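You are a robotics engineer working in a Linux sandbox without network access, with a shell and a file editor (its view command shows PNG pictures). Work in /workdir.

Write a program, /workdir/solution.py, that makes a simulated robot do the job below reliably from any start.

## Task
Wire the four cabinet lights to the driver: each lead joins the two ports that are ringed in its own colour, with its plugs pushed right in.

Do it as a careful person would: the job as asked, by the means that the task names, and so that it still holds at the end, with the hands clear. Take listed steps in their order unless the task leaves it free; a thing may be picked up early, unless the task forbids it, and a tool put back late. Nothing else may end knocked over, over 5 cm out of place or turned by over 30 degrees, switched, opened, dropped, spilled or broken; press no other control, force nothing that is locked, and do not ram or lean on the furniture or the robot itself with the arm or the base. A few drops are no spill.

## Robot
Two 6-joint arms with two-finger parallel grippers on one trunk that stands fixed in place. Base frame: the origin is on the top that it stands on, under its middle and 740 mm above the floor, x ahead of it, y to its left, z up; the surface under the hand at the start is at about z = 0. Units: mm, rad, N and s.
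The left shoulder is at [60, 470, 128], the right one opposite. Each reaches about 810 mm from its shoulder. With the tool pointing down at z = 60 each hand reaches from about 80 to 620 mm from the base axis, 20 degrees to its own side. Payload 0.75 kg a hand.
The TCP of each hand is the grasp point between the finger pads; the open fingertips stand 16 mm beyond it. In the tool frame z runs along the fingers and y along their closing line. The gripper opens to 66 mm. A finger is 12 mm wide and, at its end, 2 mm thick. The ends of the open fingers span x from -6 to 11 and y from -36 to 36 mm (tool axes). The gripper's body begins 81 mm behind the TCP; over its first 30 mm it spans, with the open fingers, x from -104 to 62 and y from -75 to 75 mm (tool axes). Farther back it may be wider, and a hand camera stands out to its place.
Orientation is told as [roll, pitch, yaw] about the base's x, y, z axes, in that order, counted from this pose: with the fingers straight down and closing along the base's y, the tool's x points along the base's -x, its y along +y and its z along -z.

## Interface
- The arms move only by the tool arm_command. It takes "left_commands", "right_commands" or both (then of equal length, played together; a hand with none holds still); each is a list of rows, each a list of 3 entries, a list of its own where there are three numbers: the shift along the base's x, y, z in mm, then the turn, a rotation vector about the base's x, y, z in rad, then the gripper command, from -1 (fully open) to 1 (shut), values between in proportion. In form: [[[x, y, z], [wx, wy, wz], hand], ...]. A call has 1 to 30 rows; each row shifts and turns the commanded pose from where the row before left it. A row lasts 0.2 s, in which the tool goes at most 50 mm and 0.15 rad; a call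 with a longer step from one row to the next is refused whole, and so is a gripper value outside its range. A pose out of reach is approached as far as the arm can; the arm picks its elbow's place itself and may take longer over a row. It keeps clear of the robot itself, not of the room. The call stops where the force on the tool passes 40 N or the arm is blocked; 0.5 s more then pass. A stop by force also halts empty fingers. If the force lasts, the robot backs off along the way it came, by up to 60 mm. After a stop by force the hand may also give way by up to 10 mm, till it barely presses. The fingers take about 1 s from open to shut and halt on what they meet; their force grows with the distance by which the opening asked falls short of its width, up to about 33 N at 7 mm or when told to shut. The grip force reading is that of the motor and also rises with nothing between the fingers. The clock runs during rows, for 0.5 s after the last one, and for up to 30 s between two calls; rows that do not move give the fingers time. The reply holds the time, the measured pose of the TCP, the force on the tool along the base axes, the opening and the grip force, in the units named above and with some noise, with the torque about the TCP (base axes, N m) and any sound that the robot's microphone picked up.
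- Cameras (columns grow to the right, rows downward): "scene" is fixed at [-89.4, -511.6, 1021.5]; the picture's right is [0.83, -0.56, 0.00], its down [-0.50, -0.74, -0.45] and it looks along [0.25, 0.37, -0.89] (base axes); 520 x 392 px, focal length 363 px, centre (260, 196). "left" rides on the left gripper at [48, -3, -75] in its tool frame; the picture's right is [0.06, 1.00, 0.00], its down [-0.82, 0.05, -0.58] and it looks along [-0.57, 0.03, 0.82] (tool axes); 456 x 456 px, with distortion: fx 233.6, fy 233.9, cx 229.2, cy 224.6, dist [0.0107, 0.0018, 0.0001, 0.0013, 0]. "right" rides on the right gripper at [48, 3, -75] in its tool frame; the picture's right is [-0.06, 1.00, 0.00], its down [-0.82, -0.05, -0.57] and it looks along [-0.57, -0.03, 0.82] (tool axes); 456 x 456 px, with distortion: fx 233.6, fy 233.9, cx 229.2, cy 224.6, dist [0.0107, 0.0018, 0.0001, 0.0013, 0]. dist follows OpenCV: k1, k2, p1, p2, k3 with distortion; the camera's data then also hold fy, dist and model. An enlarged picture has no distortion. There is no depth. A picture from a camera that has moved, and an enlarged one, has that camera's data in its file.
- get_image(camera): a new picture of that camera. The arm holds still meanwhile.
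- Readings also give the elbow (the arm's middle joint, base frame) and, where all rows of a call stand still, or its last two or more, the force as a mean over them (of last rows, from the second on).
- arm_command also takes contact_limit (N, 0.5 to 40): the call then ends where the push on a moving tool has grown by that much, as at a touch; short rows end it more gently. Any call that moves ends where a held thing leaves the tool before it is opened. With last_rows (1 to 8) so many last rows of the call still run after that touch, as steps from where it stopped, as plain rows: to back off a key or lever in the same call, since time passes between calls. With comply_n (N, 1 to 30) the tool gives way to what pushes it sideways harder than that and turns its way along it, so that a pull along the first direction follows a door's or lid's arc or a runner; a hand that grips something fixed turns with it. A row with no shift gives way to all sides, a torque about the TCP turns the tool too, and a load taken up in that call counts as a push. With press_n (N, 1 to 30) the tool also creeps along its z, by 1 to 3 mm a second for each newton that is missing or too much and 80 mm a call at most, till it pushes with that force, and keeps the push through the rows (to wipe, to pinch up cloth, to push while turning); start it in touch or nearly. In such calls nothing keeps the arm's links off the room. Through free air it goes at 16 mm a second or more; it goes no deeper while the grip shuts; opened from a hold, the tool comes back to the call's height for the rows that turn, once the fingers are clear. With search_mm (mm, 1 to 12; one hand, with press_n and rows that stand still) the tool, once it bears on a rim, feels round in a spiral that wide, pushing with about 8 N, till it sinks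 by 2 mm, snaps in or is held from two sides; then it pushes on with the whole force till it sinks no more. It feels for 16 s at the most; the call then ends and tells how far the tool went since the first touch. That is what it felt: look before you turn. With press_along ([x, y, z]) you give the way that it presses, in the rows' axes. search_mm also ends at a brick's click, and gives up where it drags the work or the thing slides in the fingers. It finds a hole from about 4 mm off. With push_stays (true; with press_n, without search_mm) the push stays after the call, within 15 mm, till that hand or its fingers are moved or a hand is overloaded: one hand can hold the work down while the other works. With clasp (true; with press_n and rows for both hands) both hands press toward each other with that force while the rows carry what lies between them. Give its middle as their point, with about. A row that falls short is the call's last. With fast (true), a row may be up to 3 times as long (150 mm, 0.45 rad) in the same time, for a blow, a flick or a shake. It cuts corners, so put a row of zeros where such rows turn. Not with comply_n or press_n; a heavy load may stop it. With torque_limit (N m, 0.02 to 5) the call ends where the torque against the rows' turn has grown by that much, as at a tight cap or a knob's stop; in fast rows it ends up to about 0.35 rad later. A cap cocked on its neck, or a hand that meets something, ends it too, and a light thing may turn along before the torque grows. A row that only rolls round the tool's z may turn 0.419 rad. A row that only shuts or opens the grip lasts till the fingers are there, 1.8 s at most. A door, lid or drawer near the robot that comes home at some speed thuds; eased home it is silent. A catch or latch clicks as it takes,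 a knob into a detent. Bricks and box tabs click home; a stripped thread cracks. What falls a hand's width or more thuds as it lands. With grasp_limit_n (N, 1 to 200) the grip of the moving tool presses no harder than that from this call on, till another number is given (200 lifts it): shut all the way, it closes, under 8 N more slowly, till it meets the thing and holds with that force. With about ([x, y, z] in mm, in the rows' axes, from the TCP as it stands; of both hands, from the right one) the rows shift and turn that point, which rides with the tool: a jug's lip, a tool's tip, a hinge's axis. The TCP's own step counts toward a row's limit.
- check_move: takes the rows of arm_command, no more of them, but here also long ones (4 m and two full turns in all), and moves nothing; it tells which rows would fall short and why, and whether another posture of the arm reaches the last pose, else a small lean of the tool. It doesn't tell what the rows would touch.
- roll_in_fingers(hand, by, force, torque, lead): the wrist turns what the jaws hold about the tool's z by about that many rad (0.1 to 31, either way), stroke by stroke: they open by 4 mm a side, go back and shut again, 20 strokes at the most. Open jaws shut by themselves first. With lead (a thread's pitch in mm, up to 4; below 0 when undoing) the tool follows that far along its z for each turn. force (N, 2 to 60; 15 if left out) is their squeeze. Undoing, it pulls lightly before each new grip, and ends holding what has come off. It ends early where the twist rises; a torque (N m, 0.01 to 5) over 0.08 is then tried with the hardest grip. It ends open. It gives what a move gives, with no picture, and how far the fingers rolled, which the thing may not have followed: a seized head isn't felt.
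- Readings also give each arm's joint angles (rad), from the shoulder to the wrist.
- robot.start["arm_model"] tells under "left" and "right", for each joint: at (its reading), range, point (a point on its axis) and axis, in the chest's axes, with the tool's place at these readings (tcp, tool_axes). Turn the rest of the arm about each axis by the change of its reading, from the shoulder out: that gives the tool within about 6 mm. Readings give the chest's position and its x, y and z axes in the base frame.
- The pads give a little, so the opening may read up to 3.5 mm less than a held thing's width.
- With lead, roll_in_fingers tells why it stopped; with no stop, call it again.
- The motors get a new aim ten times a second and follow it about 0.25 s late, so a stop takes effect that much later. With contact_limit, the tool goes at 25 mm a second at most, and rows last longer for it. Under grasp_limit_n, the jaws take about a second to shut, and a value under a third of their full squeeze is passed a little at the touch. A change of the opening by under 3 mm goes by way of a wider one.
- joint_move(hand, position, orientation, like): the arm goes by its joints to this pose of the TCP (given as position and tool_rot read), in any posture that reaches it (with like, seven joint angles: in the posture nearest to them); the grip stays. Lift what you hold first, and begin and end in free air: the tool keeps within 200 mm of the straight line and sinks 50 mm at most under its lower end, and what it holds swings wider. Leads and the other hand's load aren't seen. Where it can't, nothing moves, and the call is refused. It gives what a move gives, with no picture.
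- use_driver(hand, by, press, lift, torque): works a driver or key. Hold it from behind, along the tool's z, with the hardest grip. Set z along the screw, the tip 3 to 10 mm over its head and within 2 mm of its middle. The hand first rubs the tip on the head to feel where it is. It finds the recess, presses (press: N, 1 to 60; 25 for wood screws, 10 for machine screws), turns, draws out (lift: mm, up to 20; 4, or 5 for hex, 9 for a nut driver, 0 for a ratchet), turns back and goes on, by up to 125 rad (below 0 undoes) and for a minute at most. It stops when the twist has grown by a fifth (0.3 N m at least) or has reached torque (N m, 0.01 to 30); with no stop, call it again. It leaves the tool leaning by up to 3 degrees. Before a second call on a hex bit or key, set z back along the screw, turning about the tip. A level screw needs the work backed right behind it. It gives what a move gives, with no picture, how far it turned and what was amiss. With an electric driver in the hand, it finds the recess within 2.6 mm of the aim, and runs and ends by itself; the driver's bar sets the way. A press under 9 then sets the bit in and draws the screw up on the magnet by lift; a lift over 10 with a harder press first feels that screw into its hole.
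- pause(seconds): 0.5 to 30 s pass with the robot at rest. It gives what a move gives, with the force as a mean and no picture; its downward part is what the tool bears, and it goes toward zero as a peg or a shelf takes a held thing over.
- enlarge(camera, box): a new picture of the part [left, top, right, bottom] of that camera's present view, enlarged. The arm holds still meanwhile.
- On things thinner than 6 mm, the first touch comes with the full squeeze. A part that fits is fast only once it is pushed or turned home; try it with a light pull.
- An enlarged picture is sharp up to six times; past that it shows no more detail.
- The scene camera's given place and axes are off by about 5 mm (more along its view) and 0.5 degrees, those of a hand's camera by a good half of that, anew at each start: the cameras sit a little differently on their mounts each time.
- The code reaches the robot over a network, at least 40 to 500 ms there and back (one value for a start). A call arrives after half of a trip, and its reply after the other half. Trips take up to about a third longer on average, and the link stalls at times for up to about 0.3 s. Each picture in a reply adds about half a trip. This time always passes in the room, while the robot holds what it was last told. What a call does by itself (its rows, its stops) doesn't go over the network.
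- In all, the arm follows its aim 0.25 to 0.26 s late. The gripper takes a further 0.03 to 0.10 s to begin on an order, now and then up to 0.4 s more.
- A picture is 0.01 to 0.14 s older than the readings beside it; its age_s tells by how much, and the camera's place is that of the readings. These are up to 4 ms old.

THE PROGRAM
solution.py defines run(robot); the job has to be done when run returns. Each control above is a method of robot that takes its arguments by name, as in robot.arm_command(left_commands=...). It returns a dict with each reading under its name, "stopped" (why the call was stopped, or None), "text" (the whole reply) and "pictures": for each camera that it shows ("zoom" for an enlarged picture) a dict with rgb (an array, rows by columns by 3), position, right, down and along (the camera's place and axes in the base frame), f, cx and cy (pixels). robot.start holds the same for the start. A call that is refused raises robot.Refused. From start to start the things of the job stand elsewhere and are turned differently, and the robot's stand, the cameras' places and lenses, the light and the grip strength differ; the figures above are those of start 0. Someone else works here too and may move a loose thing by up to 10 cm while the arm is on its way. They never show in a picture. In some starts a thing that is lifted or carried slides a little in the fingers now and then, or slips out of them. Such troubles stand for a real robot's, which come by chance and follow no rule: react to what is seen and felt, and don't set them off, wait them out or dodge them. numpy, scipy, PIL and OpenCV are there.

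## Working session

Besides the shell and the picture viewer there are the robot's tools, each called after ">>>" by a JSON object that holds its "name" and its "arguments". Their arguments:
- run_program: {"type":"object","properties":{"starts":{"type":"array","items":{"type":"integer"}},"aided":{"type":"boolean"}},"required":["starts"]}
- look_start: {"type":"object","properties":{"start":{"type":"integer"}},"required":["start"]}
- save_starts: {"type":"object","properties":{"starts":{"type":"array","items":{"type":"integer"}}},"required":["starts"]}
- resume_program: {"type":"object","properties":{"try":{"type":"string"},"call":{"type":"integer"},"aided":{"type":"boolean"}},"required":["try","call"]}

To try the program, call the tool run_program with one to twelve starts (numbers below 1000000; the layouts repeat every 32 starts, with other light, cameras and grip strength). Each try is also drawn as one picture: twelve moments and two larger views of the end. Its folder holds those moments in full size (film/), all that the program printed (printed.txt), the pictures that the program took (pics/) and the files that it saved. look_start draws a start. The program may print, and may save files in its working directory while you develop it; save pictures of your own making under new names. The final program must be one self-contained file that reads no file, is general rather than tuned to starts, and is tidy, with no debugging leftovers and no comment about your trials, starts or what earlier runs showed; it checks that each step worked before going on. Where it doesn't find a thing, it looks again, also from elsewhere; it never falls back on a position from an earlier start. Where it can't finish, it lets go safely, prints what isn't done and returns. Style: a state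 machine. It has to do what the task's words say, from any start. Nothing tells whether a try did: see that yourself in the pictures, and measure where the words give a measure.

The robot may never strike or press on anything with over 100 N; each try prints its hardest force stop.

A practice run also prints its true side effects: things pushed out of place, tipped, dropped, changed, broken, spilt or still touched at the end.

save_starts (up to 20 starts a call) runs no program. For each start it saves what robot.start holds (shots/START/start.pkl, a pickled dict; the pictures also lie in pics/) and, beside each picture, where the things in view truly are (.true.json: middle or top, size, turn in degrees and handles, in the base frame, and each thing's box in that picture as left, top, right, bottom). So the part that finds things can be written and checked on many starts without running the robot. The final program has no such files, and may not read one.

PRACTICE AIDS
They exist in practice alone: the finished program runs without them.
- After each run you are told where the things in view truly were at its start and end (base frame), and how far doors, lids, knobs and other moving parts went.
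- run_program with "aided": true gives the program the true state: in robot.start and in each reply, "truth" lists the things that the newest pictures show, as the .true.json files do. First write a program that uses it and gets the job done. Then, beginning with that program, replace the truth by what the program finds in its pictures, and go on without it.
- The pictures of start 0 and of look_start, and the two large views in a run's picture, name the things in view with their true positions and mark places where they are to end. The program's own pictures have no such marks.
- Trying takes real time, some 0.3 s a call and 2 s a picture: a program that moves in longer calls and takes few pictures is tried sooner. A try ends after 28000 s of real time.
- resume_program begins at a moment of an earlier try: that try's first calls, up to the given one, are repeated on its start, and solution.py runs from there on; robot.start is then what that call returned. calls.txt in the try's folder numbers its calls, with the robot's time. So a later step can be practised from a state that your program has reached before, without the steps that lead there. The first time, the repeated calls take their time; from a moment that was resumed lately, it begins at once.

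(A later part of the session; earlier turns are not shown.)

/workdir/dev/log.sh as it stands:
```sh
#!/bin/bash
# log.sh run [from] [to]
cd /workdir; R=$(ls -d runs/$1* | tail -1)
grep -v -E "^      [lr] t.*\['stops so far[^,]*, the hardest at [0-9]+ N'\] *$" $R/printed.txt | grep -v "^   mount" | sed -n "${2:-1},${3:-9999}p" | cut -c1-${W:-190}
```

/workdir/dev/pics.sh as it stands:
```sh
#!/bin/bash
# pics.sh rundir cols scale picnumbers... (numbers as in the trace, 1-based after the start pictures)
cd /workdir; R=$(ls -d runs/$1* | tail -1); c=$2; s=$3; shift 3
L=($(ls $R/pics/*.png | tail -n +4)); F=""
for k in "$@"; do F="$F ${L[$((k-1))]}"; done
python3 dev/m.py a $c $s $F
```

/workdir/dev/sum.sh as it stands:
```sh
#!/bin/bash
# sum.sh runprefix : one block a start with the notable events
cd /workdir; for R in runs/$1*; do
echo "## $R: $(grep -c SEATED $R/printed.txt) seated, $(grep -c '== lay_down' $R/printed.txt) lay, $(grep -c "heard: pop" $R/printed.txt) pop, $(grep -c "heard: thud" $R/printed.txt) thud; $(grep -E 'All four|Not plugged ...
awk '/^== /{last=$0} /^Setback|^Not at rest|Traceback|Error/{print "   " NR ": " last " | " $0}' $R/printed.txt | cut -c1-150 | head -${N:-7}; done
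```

```bash
cd /workdir; cat src/p4_job.py
```

```text
# ---------------------------------------------------------------- the job

# A plug is held at a slant to the tool's x, so that the hand stands beside it at the port.
SLANTS = rad([40, 35, 30, 24])    # from the best down
LEAST_SLANT = rad(17)
SPARE_SLANTS = rad([12, 0, 180])  # for tight places; the plug is then laid down and taken anew
USUAL_GRIP = Plug([10.5, 0.0, 20.5], rot_y(-SLANTS[0])[:, 0])
PICK_GAP = 27.0
LEAD_REACH = 215.0                # how far from its seated end a lead's other plug may be laid
PLUGGING_FORCE = 14.0
HOME_HEIGHT = 2.0                 # a plug whose face stands higher over its ring isn't right in
MOST_SETBACKS = 30


class Wiring:
    """A state machine: each state is a method that does one step, checks it and gives the next."""

    def __init__(self, robot):
        self.robot = robot
        self.sounds = []
        self.arms = [Arm(robot, side, self.sounds) for side in ("left", "right")]
        self.room = Room()
        self.colours = [None] * len(PORTS)
        self.last_seen = {}
        self.setbacks = 0
        self.colour = self.index = self.port = self.azimuth = self.angle = self.held = None
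        self.plugs, self.failed_azimuths = [], []

    def run(self):
        state = self.start
        while state:
            try:
                state = state()
            except (Trouble, self.robot.Refused) as trouble:
                print("Setback:", trouble)
                self.setbacks += 1
                state = self.recover if self.setbacks <= MOST_SETBACKS else self.finish

    # helpers

    def go(self, goal, levels=(0, 150, 185, 220)):
        path = self.room.route(self.arm, goal, levels, self.anchor() if self.held else None)
        if path:
            self.arm.follow(path)
        return bool(path)

    def park(self):
        arm = self.arm
        if not self.go((np.array([330.0, 400.0 * arm.way, 230.0]), FINGERS_DOWN)):
            raise Trouble("the %s arm has no way to its rest" % arm.side)

    def look_at(self, points, distance, attempt=0):
        """A picture of these points from above; each attempt takes it from another side."""
        arm, middle = self.arm, points.mean(0)
        now, options = arm.inverse(arm.pose), []
        hand = np.vstack(hand_points(FULL_GAP))
        for azimuth, lean, sight, side in itertools.product(rad(np.arange(0, 360, 20)), rad([0, -18, -36]),
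                                                            rad([8, 28]), rad([-15, 0, 15])):
            axes = leaning(azimuth, lean)
            ray = axes @ unit([-np.sin(sight), np.sin(side), np.cos(sight)])
            pose = (middle - ray * distance - axes @ arm.mount[0], axes)
            if arm.ease(pose) > 0.2 and pose[0][2] > 150:
                cost = (12 * (1 - arm.would_see(pose, points).mean()) + 3 * angle_between(ray, -UP)
                        + 0.1 * self.room.in_arches(pose, hand) + 0.3 * norm(arm.inverse(pose) - now)
                        + np.cos(azimuth - 2.1 * attempt) * (attempt > 0))
                options.append((cost, pose))
        for _, pose in sorted(options, key=lambda option: option[0])[:60]:
            if self.room.clearance(arm, pose, hand) > 25 and self.go(pose):
                return arm.look()
        raise Trouble("the %s arm has no place to look from" % arm.side)

    def ports_of(self, colour):
        return [i for i, c in enumerate(self.colours) if c == colour]

    def anchor(self):
        """Where the present lead's seated end is, if it has one."""
        seated = [i for i in self.ports_of(self.colour) if i in self.room.seated]
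        return self.room.panel.port(seated[0]) if seated else None

    def spot_plugs(self, view, colour):
        """The loose plugs of a colour in a wide picture, each checked in an enlarged one."""
        panel = self.room.panel
        fixed = [] if panel is None else [panel.port(i) + UP * height for i in self.ports_of(colour)
                                          for height in ((0, 15, 30) if i in self.room.seated else (0,))]

        def may_be(plug):
            sight = plug.middle - view.pos
            return all(angle_between(sight, point - view.pos) * norm(sight) > 15 for point in fixed)

        plugs, zoomed = [], []
        for guess in filter(may_be, plug_candidates(view, colour, 9.0, 10)):
            if len(zoomed) < 4 and all(norm(guess.middle - place) > 48 for place in zoomed):
                zoomed.append(guess.middle)
                for plug in loose_plugs(self.arm.zoom(guess.middle, 75), colour, (9.0, 40.0), may_be):
                    if all(norm(plug.middle - other.middle) > 11 for other in plugs):
                        plugs.append(plug)
            if len(plugs) + len(self.room.seated & set(self.ports_of(colour))) >= 2:
                break
        return plugs

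    def see_again(self, plug, half_width=42, within=32):
        view = self.arm.zoom(plug.middle, half_width)
        found = loose_plugs(view, self.colour, (plug.middle[2],), lambda p: norm(p.middle - plug.middle) < within)
        if not found:
            raise Trouble("the %s plug isn't where it was" % self.colour)
        return min(found, key=lambda p: norm(p.middle - plug.middle) + 20 * angle_between(p.axis, plug.axis))

    def grasp_room(self, pose):
        """By how much a grasp has more room than it needs."""
        body = hand_points(PICK_GAP)[1]
        from_panel = self.room.from_panel(pose[0] + body @ pose[1].T).min()
        return min(self.room.clearance(self.arm, pose, body) - 12, from_panel - 20, 200 * self.arm.ease(pose) - 25)

    def check_grip(self):
        if not self.arm.holds_plug:
            raise Trouble("the %s plug isn't between the fingers" % self.colour)

    def measure_grip(self):
        """See how the plug lies in the fingers, and tell whether it can be plugged in like that."""
        arm = self.arm
        self.check_grip()
        self.held = arm.held_plug(arm.zoom(arm.in_base(self.held).at(-12), 32), self.colour, self.held)
        return self.grip_will_do()

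    def grip_will_do(self):
        ahead = (self.held.face - FINGER_CORNER) @ self.held.axis
        return self.held.quality > 0.5 and 1.5 < ahead < 14 and LEAST_SLANT < self.held.slant < rad(70)

    def azimuths(self):
        """The sides from which the hand can work at the present port, the best first: with room
        for it, outside the lead's own arch, and unlike those that have failed."""
        arm, room, anchor, options = self.arm, self.room, self.anchor(), []
        fingers, body = hand_points(2 * BODY_RADIUS)
        standing = room.boxes()[len(PANEL_BOXES):]
        wanted = arm.way * np.pi / 2 if anchor is None else bearing(self.port.centre - anchor)
        for azimuth in arm.way * rad(np.arange(0, 220, 10)):
            pos, axes = home = plugging_pose(self.held, self.port, azimuth, -PIN_LENGTH)
            over = plugging_pose(self.held, self.port, azimuth, 38, self.view_tilt())
            ease = min(arm.ease(pose) for pose in (home, over, (pos - 45 * axes[:, 2], axes)))
            free = room.clearance(arm, home, body)
            if ease < 0.1 or free < 5:
                continue
            aside = room.from_panel(pos + np.vstack([fingers, body]) @ axes.T, standing).min() if len(standing) else 35
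            cost = (15 * abs(wrap(azimuth - wanted)) - min(aside, 25) - min(free, 20) - 50 * min(ease, 0.3)
                    + sum(30 * max(1 - abs(wrap(azimuth - failed)) / rad(35), 0) for failed in self.failed_azimuths))
            options.append((cost, azimuth))
        return [azimuth for _, azimuth in sorted(options)]

    def note_port(self, port):
        self.room.panel.origin += port.centre - self.room.panel.port(self.index)
        self.port = port

    def sight_port(self, radius, half_width):
        """Measure the held plug and its port in one picture."""
        arm = self.arm
        self.check_grip()
        view = arm.zoom((arm.in_base(self.held).tail + self.port.centre - UP * 8) / 2, half_width)
        held = arm.held_plug(view, self.colour, self.held, 0.004)
        if held.quality > 0.6:
            self.held = held
        port = find_port(view, self.colour, self.port.centre, self.port.normal, radius)
        if port:
            self.note_port(port)
        return port is not None

    def standing_height(self, radius):
        """How high the face of the plug in the present port stands over the ring, if that can be seen."""
        view = self.arm.zoom(self.port.centre + UP * 16, 30 + radius)
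        self.port = find_port(view, self.colour, self.port.centre, self.port.normal, radius) or self.port
        return height_in_port(view, self.colour, self.port)

    def tip_offset(self):
        """The pin's tip from the port's middle: towards the hand's side, across that, and up."""
        offset = self.arm.in_base(self.held).tip - self.port.centre
        return offset @ shortest_turn(UP, self.port.normal) @ rot_z(self.azimuth)

    def aim(self, along, height, step):
        pos, axes = plugging_pose(self.held, self.port, self.azimuth, height)
        self.arm.nudge((pos + along * heading(self.azimuth), axes), step)

    def steer(self, along, height, within):
        for _ in range(4):
            self.aim(along, height, 8.0)
            miss = self.tip_offset() - [along, 0, height]
            if norm(miss[:2]) < within and abs(miss[2]) < 2.0:
                break

    def rise(self, by):
        """Lift the hand, also where it has been pressing on something."""
        arm, goal = self.arm, self.arm.pos[2] + by
        for _ in range(4):
            if arm.pos[2] < goal - 5:
                arm.shift(UP * (goal - arm.pos[2]))

    def lower_to_touch(self, most):
        arm, (pos, axes) = self.arm, self.arm.pose
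        touch = min(max(arm.upward_force, 2.0), 8.0) + 5.0
        for _ in range(int(most / 3)):
            if arm.upward_force < touch:
                arm.nudge((np.r_[pos[:2], arm.pos[2] - 3.0], axes), 3.0)

    # states

    def start(self):
        for self.arm in self.arms:
            self.arm.set_gap(FULL_GAP, 1)
            self.park()
        return self.scout

    def scout(self):
        """Each hand looks over its own side of the bench for leads."""
        for self.arm in self.arms:
            area = np.array([[x, y * self.arm.way, 0.0] for x in (220, 340, 460, 580) for y in (290, 410, 530)])
            view = self.look_at(area, 320)
            self.arm.learn_mount(view)
            for colour in HUES:
                if colour not in self.last_seen:
                    plugs = self.spot_plugs(view, colour)
                    if plugs:
                        self.last_seen[colour] = np.mean([plug.middle for plug in plugs], 0)
            self.park()
        return self.survey

    def survey(self):
        """Find the panel, its ports' colours and which ports are empty."""
        if not self.held:
            self.arm.set_gap(FULL_GAP, 1)
        panel = self.room.panel or Panel(np.array([320.0, 0.0, 0.0]), rot_z(-np.pi / 2), self.colours)
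        for attempt in range(6):
            view = self.look_at(panel.place(PORTS), 310, attempt)
            seen = find_panel(view, self.colours)
            if seen:
                panel = self.room.panel = seen
                self.colours = seen.colours
                self.room.seated -= {i for i in self.room.seated
                                     if port_is_empty(view, self.colours[i], seen.port(i))}
                if all(self.colours):
                    return self.carry if self.held else self.choose
        raise Trouble("the panel's ports can't be made out")

    def choose(self):
        """Finish the lead that is begun; else take the one that reaches least far in. Its inner
        port comes first: the other plug then lies towards the outer one, and the lead isn't twisted."""
        jobs, panel = [], self.room.panel
        for colour in HUES:
            empty = [i for i in self.ports_of(colour) if i not in self.room.seated]
            if empty:
                arm = self.arms[int(self.last_seen.get(colour, panel.port(empty[0]))[1] < 0)]
                depth = {i: -PORTS[i, 0] * np.sign(panel.axes[1, 0]) * arm.way for i in empty}
                jobs.append((len(empty), arm is not self.arm, max(depth.values()), max(empty, key=depth.get), arm))
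        if not jobs:
            return self.finish
        *_, self.index, arm = min(jobs, key=lambda job: job[:4])
        self.colour, self.failed_azimuths = self.colours[self.index], []
        if arm is self.arm:
            return self.find
        self.park()
        self.arm = arm
        return self.survey

    def find(self):
        """Look for the lead's loose plugs: where they should be, and then all about."""
        arm, anchor = self.arm, self.anchor()
        first = self.last_seen.get(self.colour, np.array([380.0, 400.0 * arm.way, 0.0]))
        if anchor is not None:
            toward = (first - anchor) * [1, 1, 0]
            first = anchor + unit(toward) * min(norm(toward), 190)
        places = [first, first] + [np.array([x, y * arm.way, 0.0]) for y in (280, 80, 460) for x in (290, 460)]
        for attempt, place in enumerate(places):
            view = self.look_at(place * [1, 1, 0] + np.vstack([circle(50, 4), circle(110, 8)]), 300, attempt)
            arm.learn_mount(view)
            self.plugs = self.spot_plugs(view, self.colour)
            if self.plugs:
                self.last_seen[self.colour] = self.plugs[0].middle
                return self.approach
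        raise Trouble("no loose %s plug is to be seen" % self.colour)

    def approach(self):
        """Bring the open fingers over the plug that is easiest to take."""
        arm, options = self.arm, []
        for plug in self.plugs:
            for rank, angle in enumerate(np.r_[SLANTS, SPARE_SLANTS]):
                room = self.grasp_room(grasp_pose(plug, angle))
                on_arch = self.anchor() is not None and rad(27) < angle - plug.dip < np.pi / 2
                if room > 0 and not on_arch:
                    options.append((rank - plug.quality - min(room, 10) / 20, angle, plug))
        for _, angle, plug in sorted(options, key=lambda option: option[0]):
            pos, axes = grasp_pose(plug, angle)
            if self.go((pos + UP * 75, axes)):
                plug = self.see_again(plug, 70, 55)
                arm.set_gap(PICK_GAP, 1)
                pos, axes = grasp_pose(plug, angle)
                arm.nudge((pos + UP * 24, axes))
                self.plugs, self.angle = [plug], angle
                return self.grasp
        raise Trouble("no grip on the %s plug is within reach" % self.colour)

    def grasp(self):
        """Go down round the plug, shut the fingers and lift it."""
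        arm, plug = self.arm, self.plugs[0]
        touch = min(max(arm.upward_force, 2.0), 8.0) + 5.0
        for attempt in range(5):
            plug = self.see_again(plug)
            pos, axes = grasp_pose(plug, self.angle)
            pos[2] = max(pos[2], arm.pos[2] + (arm.upward_force - touch) / STIFFNESS) if attempt else pos[2] + 3.5
            off = pos - arm.pos
            if attempt and norm(off[:2]) < 1.6 and abs(off[2]) < 1.3:
                break
            arm.nudge((pos, axes), 6.0)
        taken = arm.in_tool(plug)
        self.held = Plug(taken.face * [1, 0, 1], taken.axis * [1, 0, 1])
        arm.set_gap(0.0, 6)
        self.check_grip()
        self.rise(55)
        self.check_grip()
        return self.carry if self.angle < np.pi / 2 and self.measure_grip() else self.lay_down

    def lay_down(self):
        """Lay the held plug on the bench where there is room for a better grip."""
        arm, anchor, options = self.arm, self.anchor(), []
        now = arm.in_base(self.held)
        self.angle = SLANTS[0] if anchor is None else SLANTS[2]
        for x, y, way in itertools.product(range(80, 561, 30), range(0, 521, 30), rad(np.arange(0, 360, 20))):
            plug = Plug([x, y * arm.way, BODY_RADIUS], heading(way))
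            cost = norm((plug.middle - now.middle)[:2])
            if anchor is None:
                options.append((cost + 70 * angle_between(plug.axis, now.axis), plug))
            elif norm(plug.tail - anchor) < LEAD_REACH:
                outward = angle_between(plug.axis, (plug.tail - anchor) * [1, 1, 0])
                options.append((cost + 100 * abs(outward - rad(25)), plug))
        for _, plug in sorted(options, key=lambda option: option[0]):
            if (self.room.from_panel(np.array([plug.tip, plug.tail])).min() < 20
                    or self.grasp_room(grasp_pose(plug, self.angle)) < 8):
                continue
            axes = grasp_pose(plug, self.held.slant)[1]
            pos = plug.face - axes @ self.held.face
            if self.grasp_room((pos, axes)) > 0 and self.go((pos + UP * 45, axes), (0, 100, 140, 180, 220)):
                break
        else:
            raise Trouble("there is no room to lay the %s plug down" % self.colour)
        arm.nudge((pos + UP * 12, axes))
        self.lower_to_touch(30)
        plug, reversed_grip, self.held = arm.in_base(self.held), abs(self.held.slant) > np.pi / 2, None
        self.last_seen[self.colour] = plug.middle
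        arm.set_gap(PICK_GAP - 8)
        if reversed_grip:
            self.rise(70)
            return self.survey
        self.plugs = [plug]
        pos, axes = grasp_pose(plug, self.angle)
        arm.nudge((pos + UP * 6, axes))
        return self.grasp

    def carry(self):
        """Bring the plug over its port, with the hand on the side that has most room. A lead's
        first plug comes in low from the arm's side, so that the other one trails on the free bench."""
        arm, panel = self.arm, self.room.panel
        self.port = Port(panel.port(self.index), UP, 0.0)
        for self.azimuth in self.azimuths():
            pos, axes = plugging_pose(self.held, self.port, self.azimuth, 38, self.view_tilt())
            if self.anchor() is None and norm((pos - arm.pos)[:2]) > 170:
                outward = panel.axes[:, 0] * np.sign(panel.axes[1, 0]) * arm.way
                back = panel.axes[:, 1] * (0.35 if PORTS[self.index, 1] > 0 else 0.8)
                self.go((pos + 170 * unit((outward - back) * [1, 1, 0]) + UP * 20, axes), (100, 130, 160))
            if self.go((pos, axes), (100, 130, 160, 190, 220)):
                self.failed_azimuths.append(self.azimuth)
                if not self.measure_grip():
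                    return self.lay_down
                if not self.sight_port(40, 75):
                    raise Trouble("the %s port can't be made out" % self.colour)
                return self.align
        raise Trouble("the %s port is out of reach" % self.colour)

    def view_tilt(self):
        return max(rad(50) - self.held.slant, 0.0)

    def align(self):
        """Steer the pin over the hole by what the camera sees. A push makes the tip
        creep away from the hand, so it is set a little to the hand's side."""
        self.steer(0.5, 18, 2.0)
        if not self.sight_port(12, 42):
            raise Trouble("the %s port can't be made out" % self.colour)
        for _ in range(3):
            if not self.grip_will_do():
                self.rise(50)
                return self.lay_down
            self.steer(0.5, 3.5, 0.8)
            self.sight_port(6, 36)
            if norm(self.tip_offset()[:2] - [0.5, 0]) < 1.3:
                break
        return self.insert

    def insert(self):
        """Set the pin down and draw it lightly to the hole's middle till it drops in."""
        self.sounds.clear()
        for along in (0.5, -0.3, -1.0, -1.5):
            self.aim(along, -3.5, 3.0)
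            self.sight_port(6, 36)
            if self.tip_offset()[2] < -2.5:
                break
        return self.push

    def push(self):
        """Push the plug home till it snaps."""
        arm = self.arm
        arm.press(-self.port.normal, PLUGGING_FORCE, search_mm=4)
        if "snap" not in self.sounds and self.tip_offset()[2] < -4:
            self.aim(-1.0, self.tip_offset()[2], 3.0)
            arm.press(-self.port.normal, 1.6 * PLUGGING_FORCE)
        if "snap" in self.sounds or self.tip_offset()[2] < -6:
            return self.release
        raise Trouble("the %s plug didn't find its hole" % self.colour)

    def release(self):
        """Let go, draw the fingers back from the plug and its cable, and see that it stands right in."""
        arm = self.arm
        arm.set_gap(PICK_GAP - 3)
        self.room.seated.add(self.index)
        arm.shift(UP * 6)
        arm.shift(-45 * arm.axes[:, 2])
        height = self.standing_height(10)
        if height is not None and height > HOME_HEIGHT:
            return self.regrip
        self.held = None
        arm.shift(-25 * arm.axes[:, 2] + UP * 60, 25.0)
        return self.survey

    def regrip(self):
        raise Trouble("regrip")

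    def recover(self):
        """Get clear after a setback, and take up the work from what is there now."""
        arm = self.arm
        if self.held and arm.holds_plug:
            self.rise(max(100 - arm.pos[2], 0))
            return self.survey if len(self.failed_azimuths) % 4 < 3 and self.measure_grip() else self.lay_down
        if self.held:
            self.last_seen[self.colour], self.held = arm.pos * [1, 1, 0], None
        if arm.gap < PICK_GAP - 7:
            arm.set_gap(PICK_GAP - 3)
        self.rise(max(130 - arm.pos[2], 0))
        return self.survey

    def finish(self):
        for self.arm in self.arms:
            try:
                self.park()
            except (Trouble, self.robot.Refused) as trouble:
                print("Not at rest:", trouble)
        missing = [self.colours[i] or "unknown" for i in range(len(PORTS)) if i not in self.room.seated]
        print("Not plugged in: " + ", ".join(missing) if missing else "All four lights are wired.")


def run(robot):
    Wiring(robot).run()
```

```bash
cd /workdir; dev/sum.sh 019; ls runs | tail -12; ls runs/019*0 ; cat dev/lib.py dev/m.py
```

```text
## runs/019_start0: 8 seated, 1 lay, 0 pop, 0 thud; All four lights are wired.
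   225: == push t521 pic131 right blue 2 | Setback: the blue plug didn't find its hole
   239: == align t560 pic136 right blue 2 | Setback: a move of the right arm ended early
   259: == push t625 pic151 right blue 2 | Setback: the blue plug didn't find its hole
   288: == release t727 pic167 right blue 2 | Setback: a move of the right arm ended early
## runs/019_start1: 2 seated, 0 lay, 0 pop, 0 thud; Not plugged in: red, blue, green, red, green, blue
   72: == survey t175 pic41 left yellow 0 | Setback: the left arm has no place to look from
   75: == survey t177 pic41 left yellow 0 | Setback: the left arm has no place to look from
   78: == survey t180 pic41 left yellow 0 | Setback: the left arm has no place to look from
   81: == survey t183 pic41 left yellow 0 | Setback: the left arm has no place to look from
   84: == survey t186 pic41 left yellow 0 | Setback: the left arm has no place to look from
   87: == survey t188 pic41 left yellow 0 | Setback: the left arm has no place to look from
   90: == survey t191 pic41 left yellow 0 | Setback: the left arm has no place to look from
## runs/019_start2: 3 seated, 0 lay, 0 pop, 0 thud; Not plugged in: blue, green, red, green, blue
   117: == grasp t227 pic64 left red 4 | Setback: the red plug isn't between the fingers
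   134: == grasp t262 pic73 left red 4 | Setback: the red plug isn't between the fingers
   148: == grasp t297 pic82 left red 4 | Setback: the red plug isn't between the fingers
   165: == grasp t329 pic88 left red 4 | Setback: the red plug isn't between the fingers
   181: == grasp t368 pic97 left red 4 | Setback: the red plug isn't between the fingers
   196: == grasp t402 pic105 left red 4 | Setback: the red plug isn't between the fingers
   210: == grasp t436 pic112 left red 4 | Setback: the red plug isn't between the fingers
## runs/019_start3: 5 seated, 0 lay, 0 pop, 0 thud; Not plugged in: blue, green, blue
   186: == align t396 pic107 right green 3 | Setback: the green port can't be made out
   196: == align t414 pic112 right green 3 | Setback: the green port can't be made out
   206: == survey t420 pic114 right green 3 | Setback: the panel's ports can't be made out
   216: == survey t448 pic121 right green 3 | Setback: the panel's ports can't be made out
   226: == survey t473 pic128 right green 3 | Setback: the panel's ports can't be made out
   236: == survey t496 pic135 right green 3 | Setback: the panel's ports can't be made out
   246: == survey t520 pic142 right green 3 | Setback: the panel's ports can't be made out
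## runs/019_start4: 4 seated, 0 lay, 0 pop, 0 thud; Not plugged in: yellow, blue, green, green, blue
   159: == find t337 pic80 left yellow 0 | Setback: no loose yellow plug is to be seen
   172: == approach t444 pic128 left yellow 0 | Setback: the yellow plug isn't where it was
   194: == find t464 pic130 left yellow 0 | Setback: no loose yellow plug is to be seen
   216: == find t539 pic168 left yellow 0 | Setback: no loose yellow plug is to be seen
   238: == find t620 pic203 left yellow 0 | Setback: no loose yellow plug is to be seen
   260: == find t699 pic239 left yellow 0 | Setback: no loose yellow plug is to be seen
   282: == find t781 pic275 left yellow 0 | Setback: no loose yellow plug is to be seen
## runs/019_start5: 6 seated, 1 lay, 0 pop, 0 thud; Not plugged in: yellow, blue, blue
   118: == grasp t222 pic77 left red 4 | Setback: the red plug isn't where it was
   238: == approach t461 pic154 left yellow 0 | Setback: the yellow plug isn't where it was
   251: == approach t492 pic170 left yellow 0 | Setback: no grip on the yellow plug is within reach
   273: == find t498 pic171 left yellow 0 | Setback: no loose yellow plug is to be seen
   282: == approach t560 pic210 left yellow 0 | Setback: the yellow plug isn't where it was
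   291: == approach t576 pic217 left yellow 0 | Setback: no grip on the yellow plug is within reach
   313: == find t582 pic218 left yellow 0 | Setback: no loose yellow plug is to be seen
017_start1
017_start2
017_start7
018_start0
018_start2
018_start7
019_start0
019_start1
019_start2
019_start3
019_start4
019_start5
calls.txt
film
film.png
pics
printed.txt
solution.py
import sys,glob,json,pickle,time,os
exec(''.join(open(f).read() for f in sorted(glob.glob('/workdir/src/p*.py'))),globals())
np.set_printoptions(precision=2,suppress=True,linewidth=200)
def loadpic(f):
    c=json.load(open(f.replace('.png','.json'))); c['rgb']=cv2.imread(f)[...,::-1].copy(); return c
def loadview(f): return View(loadpic(f))
def canvas(v,k=2): return cv2.resize(np.clip(v.rgb,0,255).astype(np.uint8),None,fx=k,fy=k,interpolation=cv2.INTER_CUBIC)
def dots(im,px,col=(255,0,255),k=2,r=1):
    for p in np.asarray(px).reshape(-1,2): cv2.circle(im,(int((p[0]+.5)*k*16-8),int((p[1]+.5)*k*16-8)),r*16,col,-1,cv2.LINE_AA,4)
def mont(ims,cols,path='view/a.png',scale=1):
    h=max(i.shape[0] for i in ims); w=max(i.shape[1] for i in ims); rows=(len(ims)+cols-1)//cols
    M=np.zeros((rows*h,cols*w,3),np.uint8)
    for k,i in enumerate(ims): M[k//cols*h:k//cols*h+i.shape[0],k%cols*w:k%cols*w+i.shape[1]]=i
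    if scale!=1: M=cv2.resize(M,None,fx=scale,fy=scale,interpolation=cv2.INTER_AREA)
    cv2.imwrite('/workdir/'+path,M[...,::-1])
class Fake:
    def __init__(s,start): s.start=start
def fake_arm(side,view,start=0,shift=np.zeros(3)):
    """arm whose tool pose is derived from a view's camera pose"""
    d=pickle.load(open(f'/workdir/shots/{start%32}/start.pkl','rb')); a=Arm(Fake(d),side); v0=View(d['pictures'][side])
    Rct=a.axes.T@v0.axes; c=a.axes.T@(v0.pos-a.pos)
    a.axes=view.axes@Rct.T; a.pos=view.pos-a.axes@c; view.pos=view.pos+a.axes@shift; return a
def pics(run): 
    R=sorted(glob.glob(f'/workdir/runs/{run}*'))[-1]; return [None]+sorted(glob.glob(R+'/pics/*.png'))[3:]
def arm_for(run,side,err=(0,0,0)):
    s=int(sorted(glob.glob(f'/workdir/runs/{run}*'))[-1].split('start')[1]); d=pickle.load(open(f'/workdir/shots/{s%32}/start.pkl','rb'))
    a=Arm(Fake(d),side,[]); a.mount_errors=[np.array(err,float)]; return a
import sys,cv2,glob,numpy as np,os
# usage: m.py out cols scale files...
out,cols,scale=sys.argv[1],int(sys.argv[2]),float(sys.argv[3])
ims=[]
for f in sys.argv[4:]:
    im=cv2.imread(f); im=cv2.resize(im,None,fx=scale,fy=scale,interpolation=cv2.INTER_AREA if scale<1 else cv2.INTER_CUBIC)
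    cv2.putText(im,os.path.basename(f)[:-4],(4,14),0,0.5,(255,0,255),1); ims.append(im)
h=max(i.shape[0] for i in ims); w=max(i.shape[1] for i in ims)
rows=(len(ims)+cols-1)//cols
M=np.zeros((rows*h,cols*w,3),np.uint8)
for k,i in enumerate(ims): M[k//cols*h:k//cols*h+i.shape[0],k%cols*w:k%cols*w+i.shape[1]]=i
cv2.imwrite('view/'+out+'.png',M)
```

View /workdir/runs/019_start0/film.png

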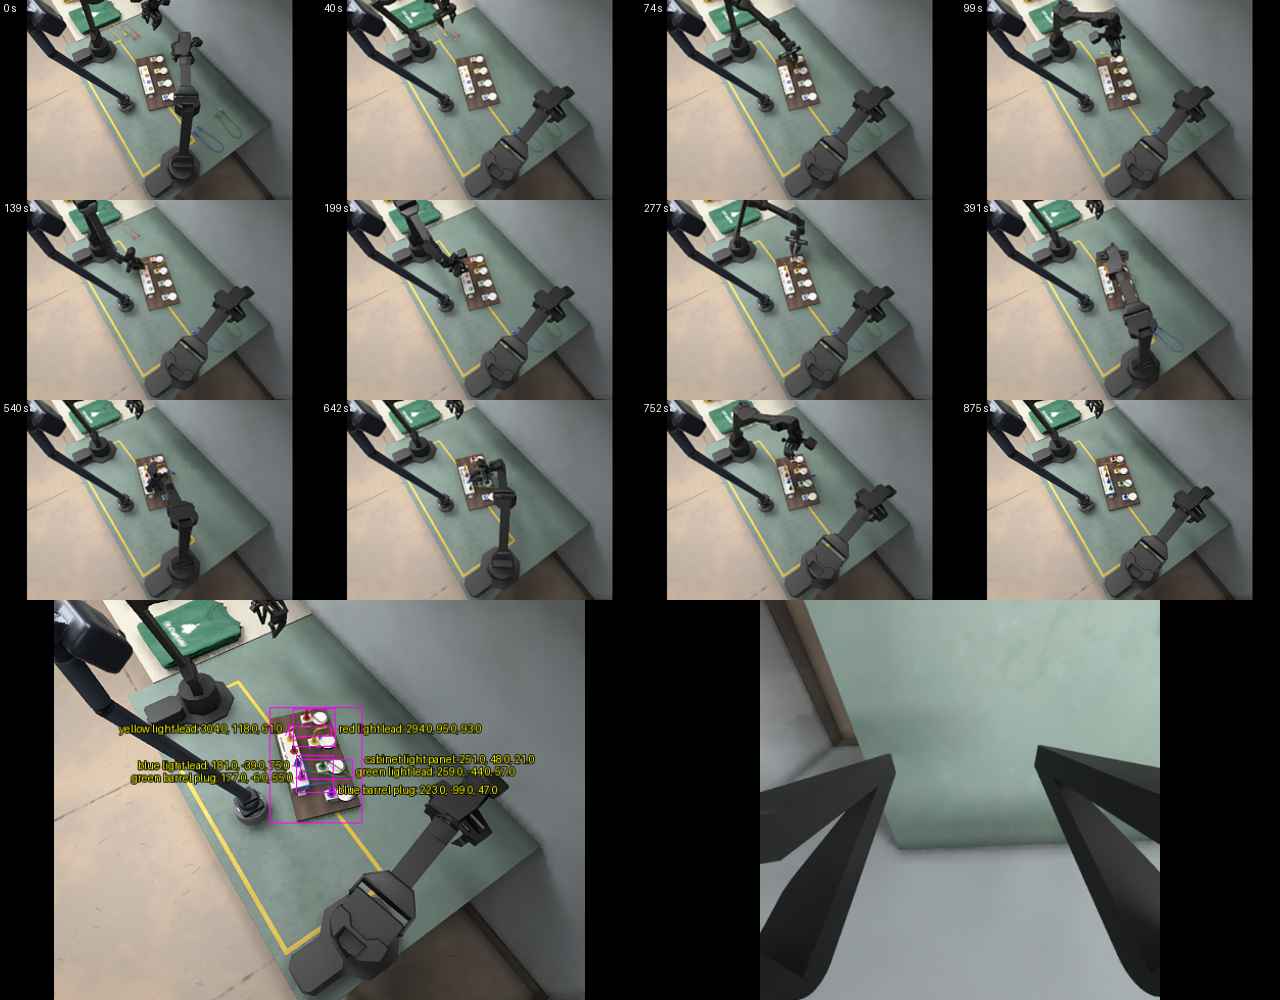

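```bash
cd /workdir; dev/log.sh 019_start0 190 330
```

```text
   panel (array([246.1,  43. ,   0.1]), -108, 'yrbgrygb')
== choose t465 pic115 right green 3
== find t465 pic115 right blue 2
   spot blue [Plug([ 272.2 -346.8    0. ] brg 106 dip -1 q1.00), Plug([ 230.7 -358.8   -0.4] brg 105 dip -2 q1.00)]
== approach t470 pic117 right blue 2
   again Plug([ 277.1 -341.3   10. ] brg 105 dip -3 q1.00) tool [ 278.  -371.8   84.1]
    angle 40
== grasp t479 pic118 right blue 2
   again Plug([ 278.3 -343.    11. ] brg 105 dip -1 q0.92) tool [ 283.8 -359.5   41.7]
   again Plug([ 278.8 -343.1   11.7] brg 105 dip -1 q0.92) tool [ 285.  -362.9   20.1]
   again Plug([ 278.9 -343.3   11.6] brg 105 dip -2 q0.92) tool [ 284.  -363.7   18.6]
   grip held [11.1 -0.1 19. ] ang 40.0 ahead 4.6 q0.88 True
== carry t488 pic122 right blue 2
   grip held [11.7 -0.1 18.5] ang 38.7 ahead 4.7 q0.88 True
    port [194.6  35.8  40. ] q0.61 off along 8.3 across 3.8 h 43.2 az -80 held [11.8 -0.1 18. ] ang 38.8 ahead 4.4 q0.81
== align t498 pic124 right blue 2
    port [195.   38.1  42.8] q0.57 off along 3.2 across 3.0 h 13.7 az -80 held [11.7 -0.  18.5] ang 38.8 ahead 4.7 q0.96
    port [195.6  38.6  43.2] q0.74 off along 2.0 across -1.0 h 1.1 az -80 held [11.7 -0.  18.5] ang 38.8 ahead 4.7 q0.92
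    port [195.6  39.   43.1] q0.74 off along 0.3 across 1.3 h 2.1 az -80 held [11.5  0.  19. ] ang 38.8 ahead 4.9 q0.94
== insert t512 pic127 right blue 2
    port [195.6  38.8  43.4] q0.70 off along 0.5 across 2.0 h 0.4 az -80 held [11.6  0.  18.7] ang 38.7 ahead 4.8 q0.94
    port [195.7  39.1  43.2] q0.54 off along -1.9 across 1.4 h -0.2 az -80 held [11.6  0.  18.7] ang 38.7 ahead 4.7 q0.94
    port [195.9  38.   43.7] q0.37 off along -3.3 across 0.7 h -0.8 az -80 held [11.6  0.  18.6] ang 38.7 ahead 4.7 q0.92
    port [195.9  39.1  43.3] q0.54 off along 0.4 across 1.8 h 0.4 az -80 held [11.6  0.  18.7] ang 38.7 ahead 4.7 q0.94
== push t521 pic131 right blue 2
      r t539 n6 [195.8  30.5  73.3] F [-2.3 -4.  11.1] gap 11.5 q5 0.46 ['the right tool went since the first touch: [-0.6, -0.2, -0.9]']
Setback: the blue plug didn't find its hole
== recover t539 pic131 right blue 2
   grip held [12.  -0.  17.8] ang 36.3 ahead 4.5 q0.86 True
== survey t541 pic132 right blue 2
   panel None
   panel (array([248.9,  38.3,  -1.1]), -108, 'yrbgrygb')
== carry t553 pic134 right blue 2
   grip held [12.8 -0.  18.1] ang 29.0 ahead 5.3 q0.93 True
    port [199.8  31.5  38.6] q1.00 off along 7.0 across -0.3 h 43.8 az -130 held [12.6 -0.1 18.6] ang 29.0 ahead 5.3 q0.94
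== align t560 pic136 right blue 2
    port [204.4  35.2  42.7] q0.78 off along 4.2 across 0.3 h 15.0 az -130 held [12.5 -0.1 18.7] ang 29.1 ahead 5.3 q0.96
    port [204.3  35.5  43.3] q0.74 off along -2.8 across 0.5 h 8.2 az -130 held [12.5 -0.1 18.6] ang 29.1 ahead 5.3 q0.94
    port [204.5  35.5  43.2] q0.76 off along -2.3 across -0.5 h 7.4 az -130 held [12.5 -0.1 18.6] ang 29.1 ahead 5.3 q0.90
      r t576 n1 [196.1  29.7  86.8] F [-0.6 -5.5  4.6] gap 11.5 q5 0.61 ['stopped in row 1 (right hand): the force on the tool passed its limit at 40 N (the readings are from after the']
Setback: a move of the right arm ended early
== recover t576 pic139 right blue 2
   grip held [12.6 -0.1 18.4] ang 29.0 ahead 5.3 q0.94 True
== survey t579 pic140 right blue 2
   panel None
   panel (array([248.4,  38.5,  -0.6]), -108, 'yrbgrygb')
== carry t595 pic142 right blue 2
   grip held [14.4  0.1 19.1] ang 28.0 ahead 7.2 q0.88 True
    port [196.3  36.8  43.4] q1.00 off along -3.8 across -7.7 h 36.1 az -20 held [14.2  0.1 19.8] ang 28.0 ahead 7.3 q0.88
== align t600 pic144 right blue 2
    port [198.2  37.6  45.2] q0.76 off along -0.2 across 0.9 h 16.0 az -20 held [14.4 -0.  19.1] ang 28.0 ahead 7.2 q0.93
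    port [198.5  37.2  45.1] q0.72 off along 2.8 across 0.8 h 2.1 az -20 held [14.4 -0.  19.2] ang 28.0 ahead 7.2 q0.88
    port [198.5  37.3  45.2] q0.69 off along 2.2 across 1.8 h 1.8 az -20 held [14.4  0.  19.2] ang 27.9 ahead 7.2 q0.88
    port [198.3  37.6  45.1] q0.72 off along 2.3 across 1.4 h 2.1 az -20 held [14.4 -0.  19.3] ang 27.9 ahead 7.2 q0.88
== insert t618 pic148 right blue 2
    port [198.6  37.6  45.3] q0.70 off along -5.2 across 1.1 h -0.9 az -20 held [14.4  0.1 19.2] ang 27.9 ahead 7.2 q0.90
    port [198.7  37.6  45.1] q0.70 off along -5.2 across 1.0 h -1.1 az -20 held [14.4 -0.  19.3] ang 27.9 ahead 7.2 q0.81
    port [198.5  37.3  45.1] q0.69 off along -3.4 across 0.0 h -2.7 az -20 held [14.2  0.1 19.4] ang 27.7 ahead 7.1 q1.00
== push t625 pic151 right blue 2
      r t642 n6 [211.7  31.1  73.7] F [-12.5   0.4   9.5] gap 11.5 q5 1.67 ['the right tool went since the first touch: [7.5, -2.4, -0.7]']
Setback: the blue plug didn't find its hole
== recover t642 pic151 right blue 2
== lay_down t646 pic151 right blue 2
    angle 40
== grasp t672 pic151 right blue 2
   again Plug([347.4 -58.7   7.4] brg 84 dip 2 q0.96) tool [342.4 -79.2  15.2]
   again Plug([347.9 -61.5   7.6] brg 83 dip 2 q0.98) tool [342.9 -81.6  15.5]
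   again Plug([348.6 -61.7   7. ] brg 82 dip 2 q1.00) tool [343.2 -81.9  15.4]
   again Plug([354.7 -64.    7.2] brg 75 dip 3 q0.98) tool [352.2 -85.6  15.6]
   again Plug([355.5 -64.6   5.9] brg 74 dip 2 q0.96) tool [351.3 -85.5  14.7]
   grip held [11.5 -0.1 19. ] ang 39.6 ahead 4.8 q0.88 True
== carry t686 pic157 right blue 2
   grip held [11.6  0.  18.6] ang 40.6 ahead 4.7 q0.79 True
    port [194.4  33.3  41. ] q1.00 off along -3.3 across -9.4 h 38.4 az -200 held [10.6 -0.  21.6] ang 40.5 ahead 5.9 q0.72
== align t694 pic159 right blue 2
    port [195.3  33.6  41.1] q0.94 off along 3.6 across -0.8 h 19.3 az -200 held [11.3 -0.  19.4] ang 40.5 ahead 5.0 q0.84
    port [195.7  33.8  41.2] q0.65 off along -1.1 across -0.0 h -1.0 az -200 held [11.4  0.  19. ] ang 40.5 ahead 4.9 q0.82
    port [195.5  34.   41.4] q0.65 off along -0.9 across 0.5 h 1.5 az -200 held [11.4  0.1 19. ] ang 40.5 ahead 4.9 q0.82
    port [195.2  33.9  41.4] q0.76 off along -0.5 across -0.4 h 3.8 az -200 held [11.4  0.  19.1] ang 40.5 ahead 4.9 q0.84
== insert t715 pic163 right blue 2
    port [195.5  33.9  41.4] q0.61 off along -0.8 across -0.0 h -1.9 az -200 held [11.5 -0.  19. ] ang 40.5 ahead 4.8 q0.83
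    port [195.5  33.9  41.5] q0.67 off along -0.8 across -0.0 h -2.0 az -200 held [11.4 -0.  19. ] ang 40.6 ahead 4.8 q0.85
    port [195.5  33.9  41.3] q0.57 off along -0.8 across -0.0 h -2.3 az -200 held [11.4 -0.  19. ] ang 40.6 ahead 4.8 q0.82
    port [195.7  33.9  41.2] q0.57 off along -0.8 across -0.1 h -3.5 az -200 held [11.4 -0.  19. ] ang 40.6 ahead 4.8 q0.71
== push t722 pic167 right blue 2
      r t727 n6 [189.   36.7  62.6] F [ 0.5 -1.8  0.6] gap 11.5 q5 1.68 ['the right tool went since the first touch: [-0.1, -0.3, -5.5]', 'heard: snap', 'stopped in row 6 (right hand): it sa
    SEATED blue off along -0.7 across -0.3 h -8.9
== release t727 pic167 right blue 2
      r t732 n4 [164.3  46.3  92. ] F [  1.4 -21.5   0.4] gap 23.6 q5 1.80 ["right hand out of reach, approached as far as the arm can: row 4 (row 4: the arm would meet the robot's body; "]
Setback: a move of the right arm ended early
== recover t732 pic167 right blue 2
== survey t734 pic167 right blue 2
   panel (array([246.3,  43.1,   1.9]), -107, 'yrbgrygb')
== choose t741 pic168 right blue 2
== survey t746 pic168 left blue 7
   panel (array([237.1,  42.7,   3.1]), -111, 'yrbgrygb')
== choose t752 pic169 left blue 7
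== find t752 pic169 left blue 7
   spot blue []
   spot blue []
   spot blue []
   spot blue []
   spot blue [Plug([367.5   1.8   6.1] brg -4 dip 22 q1.00)]
== approach t785 pic182 left blue 7
   again Plug([371.5   6.8  10.4] brg -5 dip 5 q0.88) tool [352.1   4.3  88.4]
    angle 24
== grasp t801 pic183 left blue 7
   again Plug([370.9  11.2   6.5] brg -3 dip 18 q1.00) tool [352.2  10.9  44.8]
   again Plug([371.8   9.9   7. ] brg -4 dip 19 q1.00) tool [355.1  10.1  28.7]
   again Plug([371.7   9.9   6.7] brg -4 dip 20 q1.00) tool [355.9  10.3  27.7]
   again Plug([372.1   9.8   8.3] brg -4 dip 13 q0.83) tool [356.3  10.1  26.5]
   again Plug([372.   10.7   7.3] brg -3 dip 17 q1.00) tool [354.1  12.7  17. ]
   grip held [12.3 -0.  21.7] ang 26.7 ahead 6.4 q0.94 True
== carry t816 pic189 left blue 7
   grip held [12.5 -0.  21.4] ang 25.9 ahead 6.4 q1.00 True
    port [ 222.5 -106.5   40.5] q0.85 off along -5.6 across 2.4 h 36.4 az 30 held [12.1 -0.  22.3] ang 25.9 ahead 6.4 q0.81
== align t822 pic191 left blue 7
    port [ 228.  -105.    42.6] q0.83 off along -4.2 across 0.1 h 14.6 az 30 held [12.1 -0.4 22.4] ang 25.9 ahead 6.5 q0.64
    port [ 228.7 -104.8   42.5] q0.83 off along 0.7 across -1.9 h 4.2 az 30 held [12.1 -0.4 22.4] ang 25.9 ahead 6.5 q0.64
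    port [ 228.3 -104.8   42.6] q0.87 off along 1.1 across -1.9 h 5.2 az 30 held [12.1 -0.4 22.4] ang 25.9 ahead 6.5 q0.64
    port [ 228.4 -104.7   42.5] q0.69 off along -0.6 across 0.8 h -1.6 az 30 held [12.3 -0.4 22.1] ang 25.9 ahead 6.5 q0.61
== insert t841 pic195 left blue 7
    port [ 228.3 -104.4   42.4] q0.72 off along -1.1 across 0.5 h -1.4 az 30 held [12.3 -0.4 22.1] ang 25.9 ahead 6.5 q0.61
    port [ 228.4 -104.7   42.3] q0.69 off along -1.1 across 0.5 h -3.2 az 30 held [12.3 -0.4 22.1] ang 25.9 ahead 6.5 q0.61
== push t847 pic197 left blue 7
      l t853 n6 [239.9 -94.4  61.7] F [ 2.8 -3.8 -0.6] gap 11.3 q5 1.52 ['the left tool went since the first touch: [-0.1, -0.2, -6.0]', 'heard: snap', 'stopped in row 6 (left hand): it sank
    SEATED blue off along -0.9 across 2.1 h -9.7
== release t853 pic197 left blue 7
    height_in_port None
== survey t860 pic198 left blue 7
   panel (array([239. ,  37.9,   2.4]), -111, 'yrbgrygb')
== choose t866 pic199 left blue 7
== finish t866 pic199 left blue 7
All four lights are wired.
                                                                                                                                                                                              
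```

```bash
cd /workdir; dev/pics.sh 019_start0 4 0.7 124 125 127 131 132 133 134 136 137 139 144 145 148 151 159 163
```

```text
(no output)
```

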